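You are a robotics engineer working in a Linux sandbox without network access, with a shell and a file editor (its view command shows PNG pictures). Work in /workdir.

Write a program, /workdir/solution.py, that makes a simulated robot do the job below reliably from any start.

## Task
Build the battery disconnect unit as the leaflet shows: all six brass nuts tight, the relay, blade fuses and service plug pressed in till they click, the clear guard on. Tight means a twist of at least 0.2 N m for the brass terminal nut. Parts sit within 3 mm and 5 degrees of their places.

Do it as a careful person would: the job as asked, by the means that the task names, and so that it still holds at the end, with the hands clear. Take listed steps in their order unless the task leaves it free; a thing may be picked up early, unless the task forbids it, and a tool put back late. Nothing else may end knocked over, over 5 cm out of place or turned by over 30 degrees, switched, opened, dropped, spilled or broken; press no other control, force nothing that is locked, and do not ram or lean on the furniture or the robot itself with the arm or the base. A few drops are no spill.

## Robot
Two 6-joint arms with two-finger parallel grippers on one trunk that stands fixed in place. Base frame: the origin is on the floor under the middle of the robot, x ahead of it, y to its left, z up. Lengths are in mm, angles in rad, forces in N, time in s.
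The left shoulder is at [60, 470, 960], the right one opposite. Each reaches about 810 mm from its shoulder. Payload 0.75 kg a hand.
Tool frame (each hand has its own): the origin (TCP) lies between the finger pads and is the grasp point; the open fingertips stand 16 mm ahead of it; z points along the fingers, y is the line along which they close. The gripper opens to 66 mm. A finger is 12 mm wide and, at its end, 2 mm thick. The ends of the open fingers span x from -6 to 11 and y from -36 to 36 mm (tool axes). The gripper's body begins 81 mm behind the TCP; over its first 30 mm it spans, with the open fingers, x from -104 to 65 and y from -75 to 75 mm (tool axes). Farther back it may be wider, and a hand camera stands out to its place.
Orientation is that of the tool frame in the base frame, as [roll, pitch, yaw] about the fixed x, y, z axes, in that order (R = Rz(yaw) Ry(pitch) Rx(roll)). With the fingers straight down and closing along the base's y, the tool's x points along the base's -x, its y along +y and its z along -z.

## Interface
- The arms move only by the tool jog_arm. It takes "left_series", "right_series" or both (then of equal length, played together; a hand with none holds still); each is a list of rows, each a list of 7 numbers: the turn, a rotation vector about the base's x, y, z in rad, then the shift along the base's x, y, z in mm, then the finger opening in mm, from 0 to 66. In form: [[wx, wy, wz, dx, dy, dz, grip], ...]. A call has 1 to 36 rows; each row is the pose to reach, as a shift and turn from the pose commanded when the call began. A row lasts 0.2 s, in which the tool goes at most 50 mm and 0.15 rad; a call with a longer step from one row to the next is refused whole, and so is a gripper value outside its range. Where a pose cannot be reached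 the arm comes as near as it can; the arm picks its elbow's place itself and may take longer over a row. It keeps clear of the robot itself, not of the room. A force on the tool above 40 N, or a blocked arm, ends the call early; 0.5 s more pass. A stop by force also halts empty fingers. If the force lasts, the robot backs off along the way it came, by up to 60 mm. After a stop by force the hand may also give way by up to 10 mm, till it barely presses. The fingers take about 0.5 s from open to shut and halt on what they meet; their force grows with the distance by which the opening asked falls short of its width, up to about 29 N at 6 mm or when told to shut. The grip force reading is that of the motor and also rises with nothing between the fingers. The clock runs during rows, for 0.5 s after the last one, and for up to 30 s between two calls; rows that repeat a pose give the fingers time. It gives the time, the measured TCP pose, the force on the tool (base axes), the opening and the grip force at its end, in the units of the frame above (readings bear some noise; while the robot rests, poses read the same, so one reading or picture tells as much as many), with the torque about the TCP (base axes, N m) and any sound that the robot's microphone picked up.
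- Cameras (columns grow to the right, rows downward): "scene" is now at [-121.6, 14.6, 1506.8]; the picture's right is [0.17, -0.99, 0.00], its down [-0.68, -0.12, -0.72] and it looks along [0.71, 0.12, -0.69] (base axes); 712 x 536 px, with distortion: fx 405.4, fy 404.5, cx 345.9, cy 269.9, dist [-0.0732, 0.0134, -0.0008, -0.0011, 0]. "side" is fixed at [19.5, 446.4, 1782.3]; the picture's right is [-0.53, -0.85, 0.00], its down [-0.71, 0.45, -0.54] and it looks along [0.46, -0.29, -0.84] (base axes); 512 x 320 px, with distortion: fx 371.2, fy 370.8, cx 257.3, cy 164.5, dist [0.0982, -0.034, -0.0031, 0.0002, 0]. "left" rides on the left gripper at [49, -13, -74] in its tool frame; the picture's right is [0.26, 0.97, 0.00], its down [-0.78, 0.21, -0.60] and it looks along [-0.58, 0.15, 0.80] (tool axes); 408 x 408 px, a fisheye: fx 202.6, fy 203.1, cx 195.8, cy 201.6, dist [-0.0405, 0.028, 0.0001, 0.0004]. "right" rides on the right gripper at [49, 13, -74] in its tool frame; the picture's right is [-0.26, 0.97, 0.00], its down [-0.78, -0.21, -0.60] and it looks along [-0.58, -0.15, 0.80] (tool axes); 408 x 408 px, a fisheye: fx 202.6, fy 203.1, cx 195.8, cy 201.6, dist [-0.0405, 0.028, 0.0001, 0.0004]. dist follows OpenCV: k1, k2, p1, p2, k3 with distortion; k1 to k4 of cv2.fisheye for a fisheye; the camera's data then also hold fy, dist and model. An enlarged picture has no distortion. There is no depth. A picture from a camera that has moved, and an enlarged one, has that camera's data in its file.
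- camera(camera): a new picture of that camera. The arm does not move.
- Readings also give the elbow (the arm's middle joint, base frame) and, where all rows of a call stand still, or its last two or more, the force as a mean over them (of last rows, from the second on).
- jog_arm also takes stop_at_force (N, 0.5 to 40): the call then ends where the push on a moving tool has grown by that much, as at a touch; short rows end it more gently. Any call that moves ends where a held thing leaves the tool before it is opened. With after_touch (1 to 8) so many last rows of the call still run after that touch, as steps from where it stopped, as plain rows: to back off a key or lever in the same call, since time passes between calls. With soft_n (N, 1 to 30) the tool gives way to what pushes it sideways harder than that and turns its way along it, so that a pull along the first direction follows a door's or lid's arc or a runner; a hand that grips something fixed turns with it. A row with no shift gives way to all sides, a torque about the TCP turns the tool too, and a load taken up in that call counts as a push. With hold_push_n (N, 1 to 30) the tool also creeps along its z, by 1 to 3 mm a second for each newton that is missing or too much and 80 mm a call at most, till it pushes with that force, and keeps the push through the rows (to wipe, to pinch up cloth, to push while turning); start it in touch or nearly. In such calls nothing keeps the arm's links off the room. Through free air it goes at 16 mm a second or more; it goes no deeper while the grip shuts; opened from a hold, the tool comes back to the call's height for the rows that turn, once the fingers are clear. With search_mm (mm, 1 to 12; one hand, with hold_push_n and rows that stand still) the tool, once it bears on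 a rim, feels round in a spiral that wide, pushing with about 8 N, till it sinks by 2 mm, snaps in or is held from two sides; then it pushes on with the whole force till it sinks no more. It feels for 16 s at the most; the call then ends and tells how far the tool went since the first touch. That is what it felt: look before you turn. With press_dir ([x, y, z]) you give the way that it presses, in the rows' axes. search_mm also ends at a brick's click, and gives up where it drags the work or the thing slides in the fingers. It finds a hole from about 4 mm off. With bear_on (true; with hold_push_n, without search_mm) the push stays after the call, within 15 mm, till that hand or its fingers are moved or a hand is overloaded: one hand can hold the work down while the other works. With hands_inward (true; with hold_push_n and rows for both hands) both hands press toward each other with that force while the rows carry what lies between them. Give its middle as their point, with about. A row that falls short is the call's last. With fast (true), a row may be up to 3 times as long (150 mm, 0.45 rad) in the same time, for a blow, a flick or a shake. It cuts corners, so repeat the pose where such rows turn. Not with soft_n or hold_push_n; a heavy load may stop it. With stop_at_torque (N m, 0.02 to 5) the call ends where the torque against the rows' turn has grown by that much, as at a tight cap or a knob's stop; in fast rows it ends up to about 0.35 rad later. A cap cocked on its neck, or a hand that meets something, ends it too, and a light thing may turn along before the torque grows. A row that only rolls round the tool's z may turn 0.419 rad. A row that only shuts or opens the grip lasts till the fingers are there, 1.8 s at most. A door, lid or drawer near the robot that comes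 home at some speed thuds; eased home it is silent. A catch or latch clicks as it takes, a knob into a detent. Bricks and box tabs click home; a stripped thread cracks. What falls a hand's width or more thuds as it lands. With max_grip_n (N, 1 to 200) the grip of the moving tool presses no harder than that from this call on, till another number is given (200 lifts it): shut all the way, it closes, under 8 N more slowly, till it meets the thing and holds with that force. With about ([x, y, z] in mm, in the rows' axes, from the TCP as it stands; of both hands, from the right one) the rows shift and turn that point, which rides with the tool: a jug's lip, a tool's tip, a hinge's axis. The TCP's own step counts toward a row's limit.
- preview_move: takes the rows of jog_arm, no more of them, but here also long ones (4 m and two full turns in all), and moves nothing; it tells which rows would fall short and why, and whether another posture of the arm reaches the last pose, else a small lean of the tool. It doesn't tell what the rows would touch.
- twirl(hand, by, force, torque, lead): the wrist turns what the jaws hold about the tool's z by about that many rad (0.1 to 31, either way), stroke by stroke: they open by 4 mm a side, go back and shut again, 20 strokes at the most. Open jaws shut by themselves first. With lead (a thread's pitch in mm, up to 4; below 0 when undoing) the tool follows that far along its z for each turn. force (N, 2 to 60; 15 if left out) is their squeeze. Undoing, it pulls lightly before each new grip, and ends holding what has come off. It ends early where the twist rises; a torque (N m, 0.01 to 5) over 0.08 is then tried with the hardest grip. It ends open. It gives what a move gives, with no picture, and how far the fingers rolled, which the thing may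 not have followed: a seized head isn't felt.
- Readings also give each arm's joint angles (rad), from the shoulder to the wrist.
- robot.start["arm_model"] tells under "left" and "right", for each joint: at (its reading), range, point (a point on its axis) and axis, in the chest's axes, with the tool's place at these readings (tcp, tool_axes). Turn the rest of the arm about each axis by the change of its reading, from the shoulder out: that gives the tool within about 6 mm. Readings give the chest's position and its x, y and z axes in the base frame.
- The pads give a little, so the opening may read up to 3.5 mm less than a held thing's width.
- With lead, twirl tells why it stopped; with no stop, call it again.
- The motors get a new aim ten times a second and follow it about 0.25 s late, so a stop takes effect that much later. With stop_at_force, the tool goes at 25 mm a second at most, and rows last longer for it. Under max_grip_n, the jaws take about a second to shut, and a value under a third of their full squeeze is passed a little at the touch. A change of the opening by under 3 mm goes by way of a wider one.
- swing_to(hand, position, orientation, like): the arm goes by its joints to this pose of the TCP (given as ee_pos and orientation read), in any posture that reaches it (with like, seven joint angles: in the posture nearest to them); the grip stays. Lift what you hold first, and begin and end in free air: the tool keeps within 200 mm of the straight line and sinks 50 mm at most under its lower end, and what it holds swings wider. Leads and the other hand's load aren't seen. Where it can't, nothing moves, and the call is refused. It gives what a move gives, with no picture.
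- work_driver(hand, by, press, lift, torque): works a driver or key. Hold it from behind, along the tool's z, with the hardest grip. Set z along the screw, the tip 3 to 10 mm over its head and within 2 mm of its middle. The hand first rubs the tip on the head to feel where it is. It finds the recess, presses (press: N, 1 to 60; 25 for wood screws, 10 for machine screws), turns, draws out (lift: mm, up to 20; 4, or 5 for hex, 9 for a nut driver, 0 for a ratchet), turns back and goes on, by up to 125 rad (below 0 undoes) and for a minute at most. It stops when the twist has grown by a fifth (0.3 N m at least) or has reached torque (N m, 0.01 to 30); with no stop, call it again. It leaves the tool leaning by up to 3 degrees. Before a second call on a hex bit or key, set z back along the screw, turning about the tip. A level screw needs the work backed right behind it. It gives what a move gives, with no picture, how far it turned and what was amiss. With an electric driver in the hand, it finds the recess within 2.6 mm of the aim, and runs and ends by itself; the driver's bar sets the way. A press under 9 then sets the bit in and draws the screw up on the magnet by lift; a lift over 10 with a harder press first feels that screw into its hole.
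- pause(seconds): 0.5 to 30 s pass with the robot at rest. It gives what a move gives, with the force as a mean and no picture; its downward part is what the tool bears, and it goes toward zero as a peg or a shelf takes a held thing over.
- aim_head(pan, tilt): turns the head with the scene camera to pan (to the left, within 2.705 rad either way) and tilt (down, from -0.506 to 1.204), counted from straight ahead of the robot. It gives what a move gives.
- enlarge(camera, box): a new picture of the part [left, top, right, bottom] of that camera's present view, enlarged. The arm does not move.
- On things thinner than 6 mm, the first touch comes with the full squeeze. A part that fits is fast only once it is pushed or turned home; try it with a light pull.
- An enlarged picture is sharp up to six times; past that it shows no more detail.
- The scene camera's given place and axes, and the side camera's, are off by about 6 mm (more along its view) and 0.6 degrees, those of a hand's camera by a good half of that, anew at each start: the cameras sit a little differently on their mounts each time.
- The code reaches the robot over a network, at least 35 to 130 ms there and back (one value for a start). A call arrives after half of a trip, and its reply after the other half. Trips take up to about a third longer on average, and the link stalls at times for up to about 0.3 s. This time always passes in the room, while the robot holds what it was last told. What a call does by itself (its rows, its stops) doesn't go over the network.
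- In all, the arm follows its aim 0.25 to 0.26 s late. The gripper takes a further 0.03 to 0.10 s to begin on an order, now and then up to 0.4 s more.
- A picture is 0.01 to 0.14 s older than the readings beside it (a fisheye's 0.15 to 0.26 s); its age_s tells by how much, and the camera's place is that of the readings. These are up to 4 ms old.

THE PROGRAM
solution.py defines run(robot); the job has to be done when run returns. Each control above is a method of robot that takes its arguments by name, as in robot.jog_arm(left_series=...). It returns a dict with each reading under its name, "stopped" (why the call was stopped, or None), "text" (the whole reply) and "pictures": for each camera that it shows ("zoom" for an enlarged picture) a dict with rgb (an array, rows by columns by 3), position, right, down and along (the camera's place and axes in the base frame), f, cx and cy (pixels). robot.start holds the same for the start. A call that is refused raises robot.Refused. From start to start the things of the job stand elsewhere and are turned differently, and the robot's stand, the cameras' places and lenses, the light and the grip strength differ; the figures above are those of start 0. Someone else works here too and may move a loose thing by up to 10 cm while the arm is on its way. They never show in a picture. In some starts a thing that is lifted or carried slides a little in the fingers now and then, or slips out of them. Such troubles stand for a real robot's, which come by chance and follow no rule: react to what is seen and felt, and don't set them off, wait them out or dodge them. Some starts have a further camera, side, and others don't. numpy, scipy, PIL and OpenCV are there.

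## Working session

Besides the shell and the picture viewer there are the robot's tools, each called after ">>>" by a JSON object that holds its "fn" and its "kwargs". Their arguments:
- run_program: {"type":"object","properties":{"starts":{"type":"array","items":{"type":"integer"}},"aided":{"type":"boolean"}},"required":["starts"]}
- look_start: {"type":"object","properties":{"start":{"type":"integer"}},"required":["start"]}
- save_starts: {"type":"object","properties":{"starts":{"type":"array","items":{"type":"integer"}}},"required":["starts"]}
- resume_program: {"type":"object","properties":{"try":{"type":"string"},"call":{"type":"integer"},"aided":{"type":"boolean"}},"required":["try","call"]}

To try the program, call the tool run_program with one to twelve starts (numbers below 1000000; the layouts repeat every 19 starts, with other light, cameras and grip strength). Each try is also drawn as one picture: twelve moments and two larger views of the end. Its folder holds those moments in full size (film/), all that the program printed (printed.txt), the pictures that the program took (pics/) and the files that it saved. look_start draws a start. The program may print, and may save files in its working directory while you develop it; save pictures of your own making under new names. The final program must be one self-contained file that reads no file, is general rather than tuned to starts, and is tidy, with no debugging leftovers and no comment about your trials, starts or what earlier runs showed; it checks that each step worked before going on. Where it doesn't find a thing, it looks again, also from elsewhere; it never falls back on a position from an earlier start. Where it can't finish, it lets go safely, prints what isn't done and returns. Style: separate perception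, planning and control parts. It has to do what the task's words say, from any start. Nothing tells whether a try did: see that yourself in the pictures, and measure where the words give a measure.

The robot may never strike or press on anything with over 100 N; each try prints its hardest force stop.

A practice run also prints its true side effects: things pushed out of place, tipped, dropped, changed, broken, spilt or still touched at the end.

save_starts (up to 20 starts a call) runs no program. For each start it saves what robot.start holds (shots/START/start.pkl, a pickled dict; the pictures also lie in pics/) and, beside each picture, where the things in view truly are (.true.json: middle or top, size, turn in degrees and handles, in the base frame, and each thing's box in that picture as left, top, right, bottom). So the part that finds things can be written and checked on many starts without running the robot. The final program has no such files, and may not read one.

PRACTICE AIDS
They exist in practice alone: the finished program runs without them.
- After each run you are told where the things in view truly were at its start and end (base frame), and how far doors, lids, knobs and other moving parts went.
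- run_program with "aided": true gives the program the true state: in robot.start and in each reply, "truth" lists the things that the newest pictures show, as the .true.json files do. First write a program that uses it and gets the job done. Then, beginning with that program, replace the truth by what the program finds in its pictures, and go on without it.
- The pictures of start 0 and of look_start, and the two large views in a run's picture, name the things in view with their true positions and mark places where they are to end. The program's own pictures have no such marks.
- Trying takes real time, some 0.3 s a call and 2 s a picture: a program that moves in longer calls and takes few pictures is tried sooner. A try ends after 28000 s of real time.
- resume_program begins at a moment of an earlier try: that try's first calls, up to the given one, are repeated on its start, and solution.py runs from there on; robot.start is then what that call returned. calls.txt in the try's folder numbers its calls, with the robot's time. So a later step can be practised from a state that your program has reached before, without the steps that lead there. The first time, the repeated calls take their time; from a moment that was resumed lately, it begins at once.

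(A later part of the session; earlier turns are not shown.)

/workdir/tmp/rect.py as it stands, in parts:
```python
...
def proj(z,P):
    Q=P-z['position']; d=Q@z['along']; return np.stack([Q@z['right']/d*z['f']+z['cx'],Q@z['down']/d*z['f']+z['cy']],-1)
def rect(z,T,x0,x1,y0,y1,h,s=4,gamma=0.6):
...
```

View /workdir/tmp/a.png

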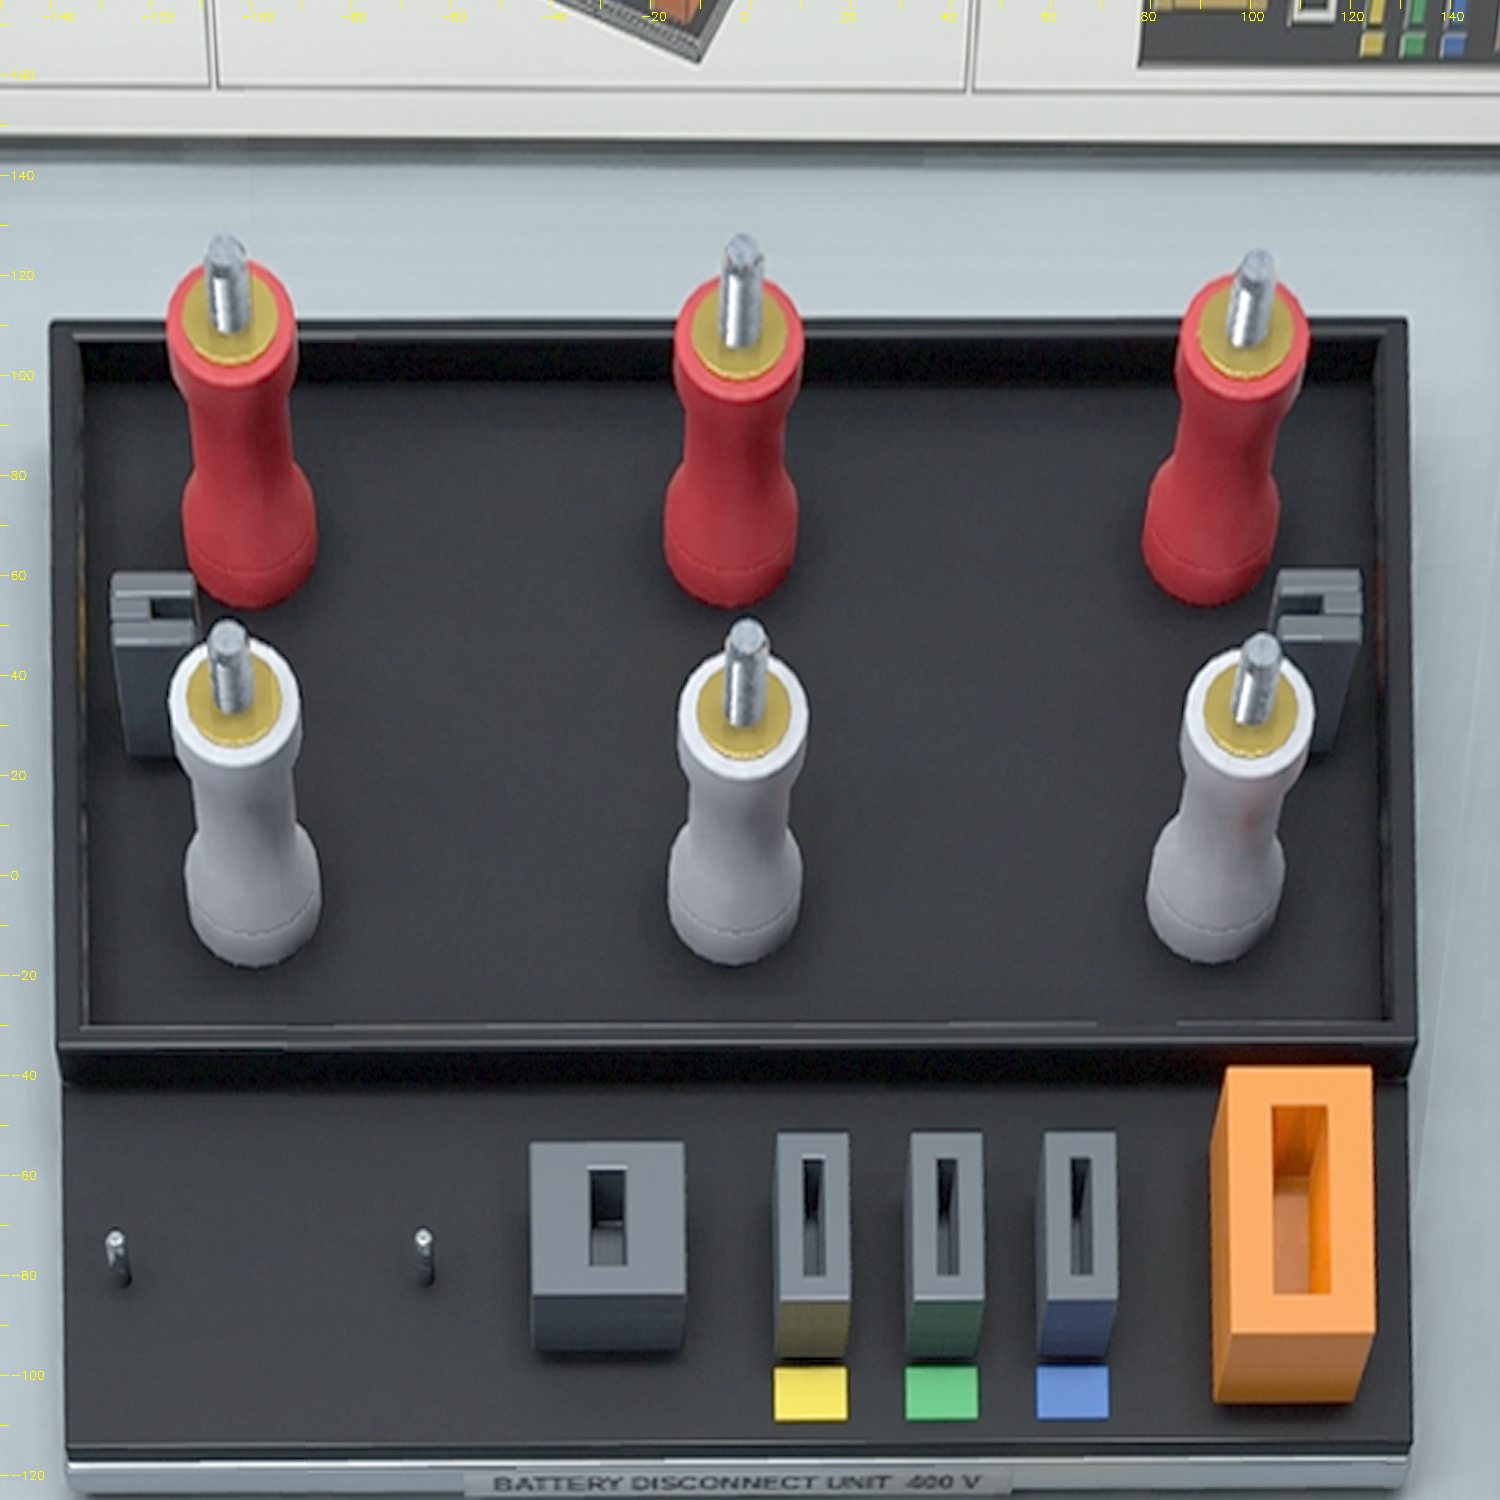

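```bash
mkdir -p /workdir/src; cd /workdir; cat > src/a_geometry.py <<'EOF'
import itertools
import math

import cv2
import numpy as np
from scipy.spatial import ConvexHull
from scipy.spatial.transform import Rotation

# ----------------------------------------------------------------------------
# Geometry (lengths in mm, angles in rad, poses as 4 x 4 matrices)
# ----------------------------------------------------------------------------

DEG = math.pi / 180
UP = np.array([0.0, 0.0, 1.0])


def rot_x(a):
    c, s = math.cos(a), math.sin(a)
    return np.array([[1, 0, 0], [0, c, -s], [0, s, c]])


def rot_y(a):
    c, s = math.cos(a), math.sin(a)
    return np.array([[c, 0, s], [0, 1, 0], [-s, 0, c]])


def rot_z(a):
    c, s = math.cos(a), math.sin(a)
    return np.array([[c, -s, 0], [s, c, 0], [0, 0, 1]])


def rot_exp(w):
    return cv2.Rodrigues(np.asarray(w, float))[0]


def rot_log(R):
    return Rotation.from_matrix(R).as_rotvec()


def norm(v):
    return float(np.linalg.norm(v))


def unit(v):
    v = np.asarray(v, float)
    return v / np.maximum(np.linalg.norm(v, axis=-1, keepdims=True), 1e-12)


def wrap(a):
    return (a + math.pi) % (2 * math.pi) - math.pi


def make_pose(R=None, p=None):
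    T = np.eye(4)
    if R is not None:
        T[:3, :3] = R
    if p is not None:
        T[:3, 3] = p
    return T


def shift(x=0.0, y=0.0, z=0.0):
    return make_pose(None, (x, y, z))


def inverse(T):
    return make_pose(T[:3, :3].T, -T[:3, :3].T @ T[:3, 3])


def apply(T, points):
    return np.asarray(points, float) @ T[:3, :3].T + T[:3, 3]


def nudge(T, step):
    """The pose shifted by step[:3] and turned about its own origin by step[3:] (base axes)."""
    return make_pose(rot_exp(step[3:]) @ T[:3, :3], T[:3, 3] + step[:3])


def difference(T, S):
    """The step that nudges S into T."""
    return np.r_[T[:3, 3] - S[:3, 3], rot_log(T[:3, :3] @ S[:3, :3].T)]


def blend(S, T, share):
    return nudge(S, difference(T, S) * share)


def turned_about(T, R, point):
    return make_pose(R @ T[:3, :3], R @ (T[:3, 3] - point) + point)


def rotation_between(a, b):
    axis = np.cross(a, b)
    if norm(axis) < 1e-9:
        return np.eye(3) if a @ b > 0 else rot_exp(unit(np.cross(a, (0.6, 0.7, 0.4))) * math.pi)
    return rot_exp(unit(axis) * math.atan2(norm(axis), a @ b))


def yaw_of(T):
    return math.atan2(T[1, 0], T[0, 0])


def tilt_of(T):
    return math.acos(max(-1.0, min(1.0, T[2, 2])))


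# ----------------------------------------------------------------------------
# Shapes: every thing is a set of convex pieces
# ----------------------------------------------------------------------------

COLOURS = {
    "bench": (140, 160, 178), "mat": (80, 90, 105), "black": (22, 24, 28), "slate": (66, 72, 86),
    "white": (195, 200, 210), "cream": (180, 182, 170), "steel": (120, 130, 155), "brass": (150, 130, 40),
    "copper": (135, 82, 50), "orange": (200, 95, 30), "red": (160, 25, 35), "yellow": (200, 185, 30),
    "green": (35, 135, 60), "blue": (35, 85, 180), "hole": (0, 0, 0), "finger": (20, 20, 22),
}
MATERIAL = {name: i for i, name in enumerate(COLOURS)}
MOST_PLANES = 28


class Piece:
    """The convex hull of some points. A mark is a flat piece painted on a face that looks along 'face'."""

    def __init__(self, points, material, face=None, edges=True):
        self.points = np.asarray(points, float)
        self.material = MATERIAL[material]
        self.face = None if face is None else np.asarray(face, float)
        self.has_edges = edges

    def moved(self, R=np.eye(3), p=(0, 0, 0)):
        self.points = self.points @ R.T + p
        self.face = None if self.face is None else R @ self.face
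        return self

    def hull(self):
        """Its planes, and its edges as (point, point, normal, normal)."""
        if self.face is not None:
            n = len(self.points)
            planes = self._planes(ConvexHull(np.vstack([self.points + 0.05 * self.face, self.points - 0.05 * self.face])))[0]
            return planes, [(i, (i + 1) % n, self.face, self.face) for i in range(n)]
        hull = ConvexHull(self.points)
        planes, index = self._planes(hull)
        edges = []
        for k, (simplex, neighbours) in enumerate(zip(hull.simplices, hull.neighbors)):
            for j, other in enumerate(neighbours):
                if index[k] < index[other]:
                    edges.append((simplex[j - 1], simplex[j - 2], planes[index[k], :3], planes[index[other], :3]))
        return planes, edges

    @staticmethod
    def _planes(hull):
        same = np.abs(hull.equations[:, None] - hull.equations[None]).max(-1) < 1e-5
        first, index = np.unique(same.argmax(1), return_inverse=True)
        return hull.equations[first], index


def box(x, y, z, material, radius=0.0, edges=True):
    """A box between the given bounds, its edges rounded by radius."""
    low, high = np.array([x, y, z], float).T
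    signs = np.array(list(itertools.product((-1, 1), repeat=3)))
    middle, half = (low + high) / 2, (high - low) / 2
    if not radius:
        return Piece(middle + signs * half, material, edges=edges)
    cuts = 0.586 * radius * (1 - np.eye(3))
    return Piece(np.vstack([middle + signs * (half - cut) for cut in cuts]), material, edges=edges)


def span(middle, size):
    return middle - size / 2, middle + size / 2


def ring(x, y, z, diameter, sides):
    a = np.arange(sides) * 2 * math.pi / sides
    r = diameter / 2 * (1 if sides == 12 else 1 + (math.pi / sides) ** 2 / 3)
    return np.c_[x + r * np.cos(a), y + r * np.sin(a), np.full(sides, z)]


def drum(x, y, z, diameter, material, top_diameter=None, sides=24):
    """An upright cylinder or cone."""
    return Piece(np.vstack([ring(x, y, z[0], diameter, sides), ring(x, y, z[1], top_diameter or diameter, sides)]), material)


def disc(x, y, z, diameter, material, facing=1):
    return Piece(ring(x, y, z, diameter, 16), material, face=UP * facing)


def patch(x, y, z, material, facing=1):
    return Piece([(x[0], y[0], z), (x[1], y[0], z), (x[1], y[1], z), (x[0], y[1], z)], material, face=UP * facing)


class Shape:
    """Convex pieces in one frame, prepared for casting rays, finding edges and measuring gaps."""

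    def __init__(self, pieces):
        self.pieces = pieces
        self.points = np.vstack([p.points for p in pieces])
        self.material = np.array([p.material for p in pieces])
        self.solid = np.array([p.face is None for p in pieces])
        self.low = np.array([p.points.min(0) for p in pieces]) - 0.06
        self.high = np.array([p.points.max(0) for p in pieces]) + 0.06
        self.bounds = np.array([self.low.min(0), self.high.max(0)])
        self.middle = self.bounds.mean(0)
        self.radius = float(np.linalg.norm(self.points - self.middle, axis=1).max())
        self.planes = np.zeros((len(pieces), MOST_PLANES, 4), np.float32)
        ends, normals, owners, first = [], [], [], 0
        for k, piece in enumerate(pieces):
            planes, edges = piece.hull()
            self.planes[k] = planes[np.arange(MOST_PLANES) % len(planes)]
            for i, j, a, b in edges if piece.has_edges else ():
                ends.append((first + i, first + j))
                normals.append((a, b))
                owners.append(k)
            first += len(piece.points)
        self.edge_ends = np.array(ends, int).reshape(-1, 2)
        self.edge_normals = np.array(normals, float).reshape(-1, 2, 3)
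        self.edge_owner = np.array(owners, int)
        self.edge_sharp = ((self.edge_normals[:, 0] * self.edge_normals[:, 1]).sum(1) < 0.55) | ~self.solid[self.edge_owner]

    def cast(self, origin, directions):
        """For each ray: how far it goes to the first piece (inf for none), and that piece."""
        far, which = np.full(len(directions), np.inf), np.zeros(len(directions), int)
        to_middle = self.middle - origin
        along = directions @ to_middle
        near = np.flatnonzero((to_middle @ to_middle - along ** 2 < self.radius ** 2) & (along > -self.radius))
        if not len(near):
            return far, which
        d = directions[near].astype(np.float32)
        enter, leave = np.float32(0), np.float32(np.inf)
        for axis in range(3):
            scale = 1 / np.where(np.abs(d[:, axis, None]) < 1e-9, np.float32(1e-9), d[:, axis, None])
            a = scale * (self.low[:, axis] - origin[axis]).astype(np.float32)
            b = scale * (self.high[:, axis] - origin[axis]).astype(np.float32)
            enter, leave = np.maximum(enter, np.minimum(a, b)), np.minimum(leave, np.maximum(a, b))
        ray, piece = np.nonzero(enter <= leave)
        slope = np.einsum("npk,nk->np", self.planes[piece, :, :3], d[ray])
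        slope[np.abs(slope) < 1e-9] = 1e-9
        t = -(self.planes[:, :, :3] @ origin + self.planes[:, :, 3]).astype(np.float32)[piece] / slope
        enter = np.where(slope < 0, t, 0).max(1)
        hit = np.flatnonzero(enter < np.where(slope > 0, t, np.inf).min(1))
        hit = hit[np.argsort(-enter[hit])]
        far[near[ray[hit]]], which[near[ray[hit]]] = enter[hit], piece[hit]
        return far, which

    def gap(self, points, limit):
        """How far each point lies outside the solid pieces (below 0 inside), up to limit."""
        result = np.full(len(points), float(limit))
        near = np.flatnonzero(((points > self.bounds[0] - limit) & (points < self.bounds[1] + limit)).all(1))
        if len(near):
            p, pieces = points[near], np.flatnonzero(self.solid)
            inside = ((p[:, None] > self.low[pieces] - limit) & (p[:, None] < self.high[pieces] + limit)).all(2)
            point, piece = np.nonzero(inside)
            planes = self.planes[pieces[piece]]
            np.minimum.at(result, near[point], (np.einsum("npk,nk->np", planes[..., :3], p[point]) + planes[..., 3]).max(1))
        return result


class Frame:
    """A pose that is being estimated, with what is believed of it beforehand."""

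    def __init__(self, pose):
        self.pose = pose.copy()
        self.belief = self.weight = self.covariance = None

    def expect(self, shift_mm, turn_rad, pose=None):
        """Believe that it lies at this pose (its present one if left out), give or take so much."""
        self.belief = (self.pose if pose is None else pose).copy()
        self.weight = np.diag(1 / np.r_[np.broadcast_to(shift_mm, 3), np.broadcast_to(turn_rad, 3)] ** 2)
        return self


class Body(Frame):
    """A shape at a pose."""

    def __init__(self, shape, pose):
        super().__init__(pose)
        self.shape = shape

    def cast(self, origin, directions):
        R = self.pose[:3, :3]
        return self.shape.cast((origin - self.pose[:3, 3]) @ R, directions @ R)

    def gap(self, points, limit):
        return self.shape.gap((points - self.pose[:3, 3]) @ self.pose[:3, :3], limit)

    def middle(self):
        return apply(self.pose, self.shape.middle)


def cast_rays(bodies, origin, directions):
    """For each ray: the distance to the first thing, its material, and that thing's index (-1 for none)."""
    far = np.full(len(directions), np.inf)
    material, index = np.full(len(directions), MATERIAL["bench"]), np.full(len(directions), -1)
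    for k, body in enumerate(bodies):
        t, piece = body.cast(origin, directions)
        nearer = t < far
        far[nearer], material[nearer], index[nearer] = t[nearer], body.shape.material[piece[nearer]], k
    return far, material, index
EOF
cat > src/c_fitting.py <<'EOF'
from a_geometry import *  # build: drop

# ----------------------------------------------------------------------------
# Perception: fitting shapes to the edges in pictures
# ----------------------------------------------------------------------------

LOG_COLOURS = np.log(np.array(list(COLOURS.values()), float) + 12)
PROFILE = 12    # an edge is sought this many steps to either side
PEAKS = 4       # candidates kept for each edge point


class Picture:
    """A picture with its lens. Its camera rides on a frame, at the pose 'mount' in it."""

    def __init__(self, shot, frame=None, mount=None):
        self.rgb = np.asarray(shot["rgb"])
        self.size = np.array(self.rgb.shape[1::-1])
        self.focal = np.array([shot["f"], shot.get("fy", shot["f"])], float)
        self.centre = np.array([shot["cx"], shot["cy"]], float)
        self.model = shot.get("model")
        self.dist = np.asarray(shot.get("dist", np.zeros(5)), float)
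        self.frame = frame or Frame(self.stated_pose(shot))
        self.mount = np.eye(4) if mount is None else mount
        self._blurred = {}

    @staticmethod
    def stated_pose(shot):
        u, _, v = np.linalg.svd(np.array([shot["right"], shot["down"], shot["along"]], float).T)
        return make_pose(u @ v, shot["position"])

    @property
    def pose(self):
        return self.frame.pose @ self.mount

    def project(self, points):
        """Pixels of points in the base frame."""
        p = apply(inverse(self.pose), points)
        if self.model == "fisheye":
            r = np.maximum(np.hypot(p[..., 0], p[..., 1]), 1e-9)
            a = np.arctan2(r, p[..., 2])
            xy = p[..., :2] * (a * np.polyval(np.r_[self.dist[::-1], 1], a * a) / r)[..., None]
        else:
            xy = p[..., :2] / np.maximum(p[..., 2:], 1.0)
            if self.model:
                k1, k2, p1, p2, k3 = self.dist
                x, y = xy[..., 0], xy[..., 1]
                r2 = np.minimum(x * x + y * y, 2.0)
                k = 1 + r2 * (k1 + r2 * (k2 + r2 * k3))
                xy = np.stack([x * k + 2 * p1 * x * y + p2 * (r2 + 2 * x * x), y * k + p1 * (r2 + 2 * y * y) + 2 * p2 * x * y], -1)
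        return xy * self.focal + self.centre

    def rays(self, pixels):
        """Directions, in the base frame, of the rays through pixels."""
        xy = (np.asarray(pixels, float).reshape(-1, 2) - self.centre) / self.focal
        if self.model == "fisheye":
            r = np.maximum(np.linalg.norm(xy, axis=1), 1e-9)
            a = r
            for _ in range(6):
                a = r / np.polyval(np.r_[self.dist[::-1], 1], a * a)
            d = np.c_[xy * (np.sin(a) / r)[:, None], np.cos(a)]
        else:
            if self.model:
                xy = cv2.undistortPoints(xy[:, None], np.eye(3), self.dist)[:, 0]
            d = unit(np.c_[xy, np.ones(len(xy))])
        return d @ self.pose[:3, :3].T

    def on_level(self, pixels, z):
        """Where the rays through pixels meet the height z."""
        d, origin = self.rays(pixels), self.pose[:3, 3]
        return origin + d * ((z - origin[2]) / np.minimum(d[:, 2], -1e-3))[:, None]

    def contains(self, pixels, margin=0.0):
        inside = ((pixels > margin) & (pixels < self.size - 1 - margin)).all(-1)
        if self.model == "fisheye":
            inside &= np.linalg.norm((pixels - self.centre) / self.focal, axis=-1) < 0.95
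        return inside

    def sample(self, pixels, step=1):
        """Colours at pixels (rows x columns x 2), smoothed to suit samples that lie step apart."""
        if step not in self._blurred:
            self._blurred[step] = cv2.GaussianBlur(self.rgb, (0, 0), 0.5 * step) if step > 1 else self.rgb
        return cv2.remap(self._blurred[step], pixels.astype(np.float32), None, cv2.INTER_LINEAR,
                         borderMode=cv2.BORDER_REPLICATE).astype(np.float32)


class Edges:
    """Points on the visible edges of one body in one picture, and the picture's edges near each."""

    def __init__(self, picture, body, scene, step, most=400):
        self.picture, self.body, self.step = picture, body, step
        self._choose(scene, most)
        self.count = len(self.local)
        if self.count:
            self._search()

    def _choose(self, scene, most):
        picture, shape, T = self.picture, self.body.shape, self.body.pose
        eye = picture.pose[:3, 3]
        ends = shape.points[shape.edge_ends]
        sight = unit(apply(inverse(T), eye) - ends.mean(1))
        facing = np.einsum("ekj,ej->ek", shape.edge_normals, sight)
        edge = np.flatnonzero(((facing[:, 0] > 0) != (facing[:, 1] > 0)) | (shape.edge_sharp & (facing.max(1) > 0.05)))
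        # Long edges are cut up, so that only what lies in the picture uses up samples.
        cuts = np.ceil(np.linalg.norm(ends[edge, 1] - ends[edge, 0], axis=1) / 12).astype(int)
        start = (np.arange(cuts.sum()) - np.repeat(np.cumsum(cuts) - cuts, cuts)) / np.repeat(cuts, cuts)
        edge, width = np.repeat(edge, cuts), 1 / np.repeat(cuts, cuts)
        way = ends[edge, 1] - ends[edge, 0]
        a = picture.project(apply(T, ends[edge, 0] + way * start[:, None]))
        b = picture.project(apply(T, ends[edge, 0] + way * (start + width)[:, None]))
        length = np.linalg.norm(b - a, axis=1) * picture.contains((a + b) / 2)
        length *= np.where(width < 0.2, 0.5, 1.0)
        total = np.cumsum(length)
        count = int(min(1.5 * most, total[-1] / (2.5 * self.step))) if len(total) else 0
        self.local = np.zeros((0, 3))
        if count < 1:
            return
        at = (np.arange(count) + 0.5) * total[-1] / count
        k = np.searchsorted(total, at)
        share = start[k] + width[k] * (1 - (total[k] - at) / length[k])
        edge, tangent = edge[k], unit(b[k] - a[k])
        local = ends[edge, 0] + way[k] * share[:, None]
        pixels = picture.project(apply(T, local))
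        normal = np.c_[-tangent[:, 1], tangent[:, 0]]
        lifted = apply(T, local + 0.15 * unit(shape.edge_normals[edge].sum(1))) - eye
        beside = np.vstack([pixels - 1.5 * self.step * normal, pixels + 1.5 * self.step * normal])
        far, material, _ = cast_rays(scene, eye, np.vstack([unit(lifted), picture.rays(beside)]))
        distance = np.linalg.norm(lifted, axis=1)
        sides = material[count:].reshape(2, count)
        keep = (far[:count] > distance - 0.3) & picture.contains(pixels, 4 * self.step)
        keep &= ~((sides == MATERIAL["finger"]) & (far[count:].reshape(2, count) < distance)).any(0)
        self.edge, self.share, self.local = edge[keep], share[keep], local[keep]
        self.pixels, self.normal, self.sides = pixels[keep], normal[keep], sides[:, keep]
        self.noise = np.hypot(0.35 * self.step, 0.12 * picture.focal[0] / distance[keep])

    def _search(self):
        reach = PROFILE + 3
        line = self.pixels[:, None] + np.arange(-reach, reach + 1)[None, :, None] * self.step * self.normal[:, None]
        along = (self.normal[:, ::-1] * (1, -1) * self.step)[:, None]
        colour = sum(self.picture.sample(line + k * along, self.step) for k in (-1, 0, 1)) / 3
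        slope = np.linalg.norm(colour[:, 2:] - colour[:, :-2], axis=2)
        before, here, after = slope[:, 1:-3], slope[:, 2:-2], slope[:, 3:-1]
        logs = np.log(colour + 12)
        change = (logs[:, 4:-2] + logs[:, 5:-1] - logs[:, 2:-4] - logs[:, 1:-5]) / 2
        seen_light = change.mean(2)
        seen_hue = change - seen_light[..., None]
        wanted = LOG_COLOURS[self.sides[1]] - LOG_COLOURS[self.sides[0]]
        light = wanted.mean(1)
        hue = wanted - light[:, None]
        light = np.sign(light) * np.clip(np.abs(light) - 0.45, 0, 0.6)
        size = np.hypot(light, np.linalg.norm(hue, axis=1))
        known = (size > 0.2) & (self.sides != MATERIAL["hole"]).all(0)
        signed = (seen_light * light[:, None] + np.einsum("npk,nk->np", seen_hue, hue)) / np.maximum(size, 1e-6)[:, None]
        strength = np.maximum(np.where(known[:, None], signed, np.linalg.norm(change, axis=2) * 0.6) - 0.03, 0)
        self.worth = np.where(known, 1.0, 0.5)
        score = strength / (strength + 0.15) * here / (here + 6) * ((here > before) & (here >= after))
        score *= self.picture.contains(line[:, 3:-3], 2)
        best = np.argsort(-score, axis=1)[:, :PEAKS]
        fine = 0.5 * (after - before) / np.maximum(2 * here - before - after, 1e-6)
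        self.offsets = (best - PROFILE + np.clip(np.take_along_axis(fine, best, 1), -0.5, 0.5)) * self.step
        self.scores = np.take_along_axis(score, best, 1)

    def moved(self):
        """How far each point has gone along its normal since it was chosen, in pixels."""
        return ((self.picture.project(apply(self.body.pose, self.local)) - self.pixels) * self.normal).sum(1)

    def gradients(self):
        """The points in the base frame, and the pixels that each goes along its normal for each mm."""
        points = apply(self.body.pose, self.local)
        pixels = self.picture.project(points[None] + 0.1 * np.vstack([np.zeros(3), np.eye(3)])[:, None])
        return points, (((pixels[1:] - pixels[0]) * self.normal).sum(2) / 0.1).T

    def match(self, moved, width):
        """For each point, the miss to its likeliest candidate, and how well that one fits (0 to 1)."""
        miss = self.offsets - moved[:, None]
        fit = self.scores * np.exp(-0.5 * (miss / (width * self.noise[:, None])) ** 2)
        best = fit.argmax(1)[:, None]
        return np.take_along_axis(miss, best, 1)[:, 0], np.take_along_axis(fit, best, 1)[:, 0]

    def support(self):
        """The worth of the points that lie on an edge of the picture, and the worth of all of them."""
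        if not self.count:
            return 0.0, 0.0
        return float(self.match(self.moved(), 2.0)[1] @ self.worth), float(self.worth.sum())


class Fit:
    """Moves the free frames (bodies, cameras) till the bodies' edges lie on those of the pictures."""

    SHARE = 0.25    # neighbouring edge points err alike, so each counts as a part of a measurement

    def __init__(self, pairs, free, scene, most=400):
        """pairs: (picture, body); scene: the bodies that may hide edges, or a function that gives them for a picture."""
        self.pairs, self.free, self.most = pairs, free, most
        self.scene = scene if callable(scene) else lambda picture: scene
        self.edges = []
        self.prior = np.zeros((6 * len(free),) * 2)
        for k, frame in enumerate(free):
            self.prior[6 * k:6 * k + 6, 6 * k:6 * k + 6] = frame.weight

    def run(self, steps=(2, 1), search=False):
        for k, step in enumerate(steps):
            self.edges = [e for e in (Edges(p, b, self.scene(p), step, self.most) for p, b in self.pairs) if e.count]
            if not self.edges:
                break
            searched = search and k == 0
            if searched:
                self._search()
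            self._descend((5, 3, 2) if searched else (12, 8, 5, 3, 2) if k == 0 else (6, 4, 2.5, 2))
        return self

    def quality(self, body=None, picture=None):
        """The share of edge points that were found, and how many there are."""
        chosen = [e.support() for e in self.edges if body in (None, e.body) and picture in (None, e.picture)]
        found, total = np.sum(chosen, 0) if chosen else (0, 0)
        return found / max(total, 1e-6), total

    def _jacobian(self, edges):
        points, g = edges.gradients()
        J = np.zeros((edges.count, len(self.prior)))
        for k, frame in enumerate(self.free):
            sign = (frame is edges.body) - (frame is edges.picture.frame)
            if sign:
                J[:, 6 * k:6 * k + 6] = sign * np.c_[g, np.cross(points - frame.pose[:3, 3], g)]
        return J

    def _strain(self):
        return np.concatenate([difference(f.belief, f.pose) for f in self.free])

    def _move(self, step):
        for k, frame in enumerate(self.free):
            frame.pose = nudge(frame.pose, step[6 * k:6 * k + 6])

    def _search(self, tries=500):
        """Draws poses from the belief, and narrows down on those under which most edges are found."""
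        random = np.random.default_rng(0)
        J = np.vstack([self._jacobian(e) / e.step for e in self.edges])
        offsets = np.vstack([e.offsets / e.step for e in self.edges])
        scores = np.vstack([e.scores * e.worth[:, None] for e in self.edges])
        some = np.linspace(0, len(J) - 1, min(len(J), 250)).astype(int)
        J, offsets, scores = J[some], offsets[some], scores[some]
        grid = np.arange(-2 * PROFILE - 4, 2 * PROFILE + 5) / 2
        root = np.linalg.cholesky(np.linalg.inv(self.prior))
        strain, parents = self._strain(), np.zeros((1, len(root)))
        for spread, width in ((1.0, 2.0), (0.5, 1.5), (0.25, 1.0), (0.12, 0.8)):
            table = (scores[:, None] * np.exp(-0.5 * ((offsets[:, None] - grid[None, :, None]) / width) ** 2)).max(2)
            steps = parents[random.integers(len(parents), size=tries)] + spread * random.standard_normal((tries, len(root))) @ root.T
            steps = np.vstack([parents, steps])
            cell = np.clip(np.rint(2 * (steps @ J.T - grid[0])).astype(int), 0, len(grid) - 1)
            merit = table[np.arange(len(J)), cell].mean(1) - 0.003 * (((steps - strain) @ self.prior) * (steps - strain)).sum(1)
            parents = steps[np.argsort(-merit)[:12]]
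        self._move(parents[0])

    def _descend(self, widths):
        jacobians = [self._jacobian(e) for e in self.edges]
        moved = [e.moved() for e in self.edges]
        strain, step = self._strain(), np.zeros(len(self.prior))
        for width in np.repeat(widths, 2):
            H, b = self.prior.copy(), self.prior @ (strain - step)
            for edges, J, start in zip(self.edges, jacobians, moved):
                miss, fit = edges.match(start + J @ step, width)
                w = self.SHARE * edges.worth * fit / (edges.noise * max(1, width / 3)) ** 2
                H += (J * w[:, None]).T @ J
                b += J.T @ (w * miss)
            step += np.linalg.solve(H, b)
        self._move(step)
        covariance = np.linalg.inv(H)
        for k, frame in enumerate(self.free):
            frame.covariance = covariance[6 * k:6 * k + 6, 6 * k:6 * k + 6]
EOF
cat > dev/pmodels.py <<'EOF'
"""parametric models for measuring"""
import sys; sys.path.insert(0,'/workdir/src')
from a_geometry import *
import json,os
P0=dict(
 chassis=dict(floor=12,alu=8,rimz=22,rimy=-36,rimw=6,px=95,y0=0,y1=70,ptop=55,bar=3,stud=20,studd=8,pd=26,pw=20,z1=21,z2=30,z3=42,z4=48,wd=18,
   gx0=104,gx1=120,gy=35,gw=14,gz=48,rx=-26,ry=-74,rs=30,rz=27,rsw=7,rsl=19.5,fx=41,fp=26,fw=14,fl=32,fz=28,fsw=4.4,fsl=23,
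   ox=109,ow=29,ol=52,oz=32,osw=11,osl=37,pin0=-123,pin1=-63,pind=3.5,pinz=24,cy=-98,cw=14,cl=10),
 contactor=dict(d=40,dt=42,zc=38,z0=43,th=3,L=119,w=20,hx=47.5,hd=9.5,H=50),
 sensor=dict(L=119,w=20,th=3,zb=0,bl=38,bw=30,bh=22,hx=47.5,hd=9.5,ml=16,mw=10,r=2),
 mainfuse=dict(L=119,w=20,th=3,hx=47.5,hd=9.5,d=25,dc=26,l0=6,l1=19,l2=28),
 nut=dict(d=27,zb=5,H=16,db=17,hd=8),
 resistor=dict(L=72,w=18,th=2,bl=46,bw=14,bh=17,hx=30,hd=5),
 relay=dict(s=28,zb=11,H=37,m=18,r=2,t=6,b0=1.5,b1=9),
 blade=dict(t=8,w=28,zb=12,zc=30,H=34,ct=9,cw=29,bt=3,b0=2.5,b1=11),
 plug=dict(t=24,w=52,zb=16,zs=36,H=56,ht=14,hw=44,bt=9,b0=3,b1=18,r=2.5,ml=26,m0=41,m1=48),
 barrier=dict(L=224,t=3,H=64),
 guard=dict(L=254,W=134,H=78,hl=70,hw=14,hz=94,r=2.5,e=2.5,e2=2.5),
 bench=dict(lx0=-140,lx1=200,ly0=165,ly1=445,rx0=-140,rx1=200,ry0=-445,ry1=-165,edge=-200),
)
def chassis(p):
    g=type('P',(),p); F=g.floor
    S=[box((-135,135),(-110,110),(0,g.alu),'steel'),box((-135,135),(-110,110),(g.alu,F),'black')]
    S+=[box((-135,135),(g.rimy,g.rimy+g.rimw),(F,g.rimz),'black'),box((-135,135),(110-g.rimw,110),(F,g.rimz),'black')]
    S+=[box(sorted((s*135,s*(135-g.rimw))),(g.rimy,110),(F,g.rimz),'black') for s in (-1,1)]
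    for y,m in ((g.y0,'white'),(g.y1,'red')):
        for i in (-1,0,1):
            x=i*g.px; e=g.bar*(i<0); top=g.ptop+e
            S+=[drum(x,y,(F,g.z1),g.pd,m),drum(x,y,(g.z1,g.z2),g.pd,m,g.pw),drum(x,y,(g.z2,g.z3+e),g.pw,m),drum(x,y,(g.z3+e,g.z4+e),g.pw,m,g.pd),drum(x,y,(g.z4+e,top),g.pd,m),
                disc(x,y,top,g.wd,'brass'),drum(x,y,(top,g.ptop+g.stud-g.bar*(i>0)),g.studd,'steel',sides=16)]
    for s in (-1,1): S.append(box(sorted((s*g.gx0,s*g.gx1)),span(g.gy,g.gw),(F,g.gz),'slate'))
    S+=[box(span(g.rx,g.rs),span(g.ry,g.rs),(F,g.rz),'slate'),patch(span(g.rx,g.rsw),span(g.ry,g.rsl),g.rz,'hole')]
    for i,m in zip((-1,0,1),('yellow','green','blue')):
        x=g.fx+i*g.fp
        S+=[box(span(x,g.fw),span(g.ry,g.fl),(F,g.fz),'slate'),patch(span(x,g.fsw),span(g.ry,g.fsl),g.fz,'hole'),patch(span(x,g.cw),span(g.cy,g.cl),F,m)]
    S+=[box(span(g.ox,g.ow),span(g.ry,g.ol),(F,g.oz),'orange'),patch(span(g.ox,g.osw),span(g.ry,g.osl),g.oz,'hole')]
    S+=[drum(x,g.ry,(F,g.pinz),g.pind,'steel',sides=8) for x in (g.pin0,g.pin1)]
    return S
def bar(g,z0,m):
    return [box(span(0,g.L),span(0,g.w),(z0,z0+g.th),m)]+[disc(s*g.hx,0,z,g.hd,'hole',f) for s in (-1,1) for z,f in ((z0+g.th,1),(z0,-1))]
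def contactor(p):
    g=type('P',(),p)
    return [drum(0,0,(0,g.zc),g.d,'black'),drum(0,0,(g.zc,g.H),g.dt,'cream')]+bar(g,g.z0,'copper')
def sensor(p):
    g=type('P',(),p)
    return [box(span(0,g.bl),span(0,g.bw),span(0,g.bh),'blue',g.r),patch(span(0,g.ml),span(0,g.mw),g.bh/2,'black')]+bar(g,g.zb-g.th/2,'copper')
def mainfuse(p):
    g=type('P',(),p)
    S=[drum(0,0,z,d,m).moved(rot_y(np.pi/2)) for z,d,m in (((-g.l2,-g.l1),g.dc,'steel'),((-g.l1,-g.l0),g.d,'white'),((-g.l0,g.l0),g.d+0.2,'red'),((g.l0,g.l1),g.d,'white'),((g.l1,g.l2),g.dc,'steel'))]
    return S+bar(g,-g.th/2,'steel')
def nut(p):
    g=type('P',(),p)
    return [drum(0,0,(g.zb,g.H),g.d,'brass',sides=12),drum(0,0,(0,g.zb),g.db,'steel'),disc(0,0,g.H,g.hd,'hole'),disc(0,0,0,g.hd,'hole',-1)]
def resistor(p):
    g=type('P',(),p)
    return [box(span(0,g.bl),span(0,g.bw),(g.th,g.bh),'brass')]+bar(g,0,'brass')
def relay(p):
    g=type('P',(),p)
    return [box(span(0,g.s),span(0,g.s),(g.zb,g.H),'white',g.r),patch(span(0,g.m),span(0,g.m),g.H,'black')]+[box(span(0,g.t),sorted((s*g.b0,s*g.b1)),(0,g.zb),'steel') for s in (-1,1)]
def blade(p,m='yellow'):
    g=type('P',(),p)
    return [box(span(0,g.t),span(0,g.w),(g.zb,g.zc),m),box(span(0,g.ct),span(0,g.cw),(g.zc,g.H),m)]+[box(span(0,g.bt),sorted((s*g.b0,s*g.b1)),(0,g.zb),'steel') for s in (-1,1)]
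def plug(p):
    g=type('P',(),p)
    S=[box(span(0,g.t),span(0,g.w),(g.zb,g.zs),'orange',g.r),box(span(0,g.ht),span(0,g.hw),(g.zs-3,g.H),'orange',g.r)]+[box(span(0,g.bt),sorted((s*g.b0,s*g.b1)),(0,g.zb),'copper') for s in (-1,1)]
    return S+[Piece([(s*g.ht/2,y,z) for y,z in ((-g.ml/2,g.m0),(g.ml/2,g.m0),(g.ml/2,g.m1),(-g.ml/2,g.m1))],'black',face=(s,0,0)) for s in (-1,1)]
def barrier(p):
    g=type('P',(),p)
    return [box(span(0,g.L),span(0,g.t),(0,g.H),'cream')]
def guard(p):
    g=type('P',(),p)
    S=[box(span(0,g.hl),span(0,g.hw),(g.H-2,g.hz),'orange',g.r)]
    for z in ((0,g.e2),(g.H-g.e2,g.H)):
        for s in (-1,1):
            S+=[box(span(0,g.L),sorted((s*g.W/2,s*(g.W/2-g.e))),z,'orange'),box(sorted((s*g.L/2,s*(g.L/2-g.e))),span(0,g.W),z,'orange')]
    return S
def bench(p):
    g=type('P',(),p)
    return [box((g.lx0,g.lx1),(g.ly0,g.ly1),(0,8),'mat'),box((g.rx0,g.rx1),(g.ry0,g.ry1),(0,8),'mat')]
PF='/workdir/dev/params.json'
def load():
    P={k:dict(v) for k,v in P0.items()}
    if os.path.exists(PF):
        for k,v in json.load(open(PF)).items(): P[k].update({a:b for a,b in v.items() if a in P[k]})
    return P
def pieces(name,P):
    if name in ('yellow','green','blue'): return blade(P['blade'],name)
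    return globals()[name](P[name])
EOF
cat > dev/viz.py <<'EOF'
import sys; sys.path.insert(0,'/workdir/src')
from c_fitting import *
def overlay(pic,bodies,scene,size=450,box_=None,gamma=0.75,pad=1.15,most=1500):
    E=[Edges(pic,b,scene,1,most) for b in bodies]; E=[e for e in E if e.count]
    if box_ is None:
        if E:
            px=np.vstack([e.pixels for e in E]); c=(px.min(0)+px.max(0))/2; h=(px.max(0)-px.min(0)).max()/2*pad+4
        else: c=pic.project(bodies[0].middle()); h=80
    elif box_=='all': c=pic.size/2; h=pic.size.max()/2
    else: c=np.array(box_[:2],float); h=box_[2]
    s=size/(2*h); o=c-h
    im=cv2.warpAffine(pic.rgb,np.array([[s,0,-o[0]*s],[0,s,-o[1]*s]]),(size,size),flags=cv2.INTER_CUBIC)
    im=(255*(im/255.)**gamma).astype(np.uint8)
    for e in E:
        miss,fit=e.match(e.moved(),2.0)
        for p,f in zip((e.pixels-o)*s,fit):
            cv2.circle(im,(int(p[0]*16),int(p[1]*16)),12,(0,255,0) if f>0.25 else (255,0,255),-1,cv2.LINE_AA,4)
    return im
def label(im,t):
    for i,l in enumerate(t.split('\n')): cv2.putText(im,l,(3,14+14*i),0,0.45,(0,0,0),3); cv2.putText(im,l,(3,14+14*i),0,0.45,(255,255,0),1)
    return im
def sheet(ims,cols,out='/workdir/tmp/a.png'):
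    ims=list(ims)
    while len(ims)%cols: ims.append(np.zeros_like(ims[0]))
    cv2.imwrite(out,np.vstack([np.hstack(ims[i:i+cols]) for i in range(0,len(ims),cols)])[...,::-1])
EOF
cat > tmp/t1.py <<'EOF'
import sys,time; sys.path[:0]=['/workdir/dev','/workdir/tmp']
from viz import *; import pmodels as pm; from rect import load
np.set_printoptions(precision=2,suppress=True,linewidth=200)
P=pm.load(); t=time.time(); sh=Shape(pm.pieces('chassis',P)); print('build',time.time()-t)
ims=[]
for s in (4,10):
    z,log=load(s); pic=Picture(z)
    tr=log[0][2]['truth']; tr=tr['things'] if isinstance(tr,dict) else tr
    c=[t for t in tr if 'chassis' in t['name']][0]
    b=Body(sh,make_pose(rot_z(c['yaw']*DEG),c['centre'][:2]+[740])).expect(8,[.01,.01,.02])
    t=time.time(); f=Fit([(pic,b)],[b],[b],most=800).run((4,2,1),search=True); print(time.time()-t,f.quality(),difference(b.pose,b.belief))
    ims.append(overlay(pic,[b],[b],800,pad=1.02))
sheet(ims,2)
EOF
python3 tmp/t1.py
```

```text
build 0.03890061378479004
0.12211894989013672 (np.float64(0.3058516116582024), np.float64(701.5)) [ -5.21   3.58 -13.15   0.01   0.02   0.01]
0.09202766418457031 (np.float64(0.3122911743841735), np.float64(756.0)) [ 5.96 16.24 -0.31  0.02  0.   -0.  ]
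```

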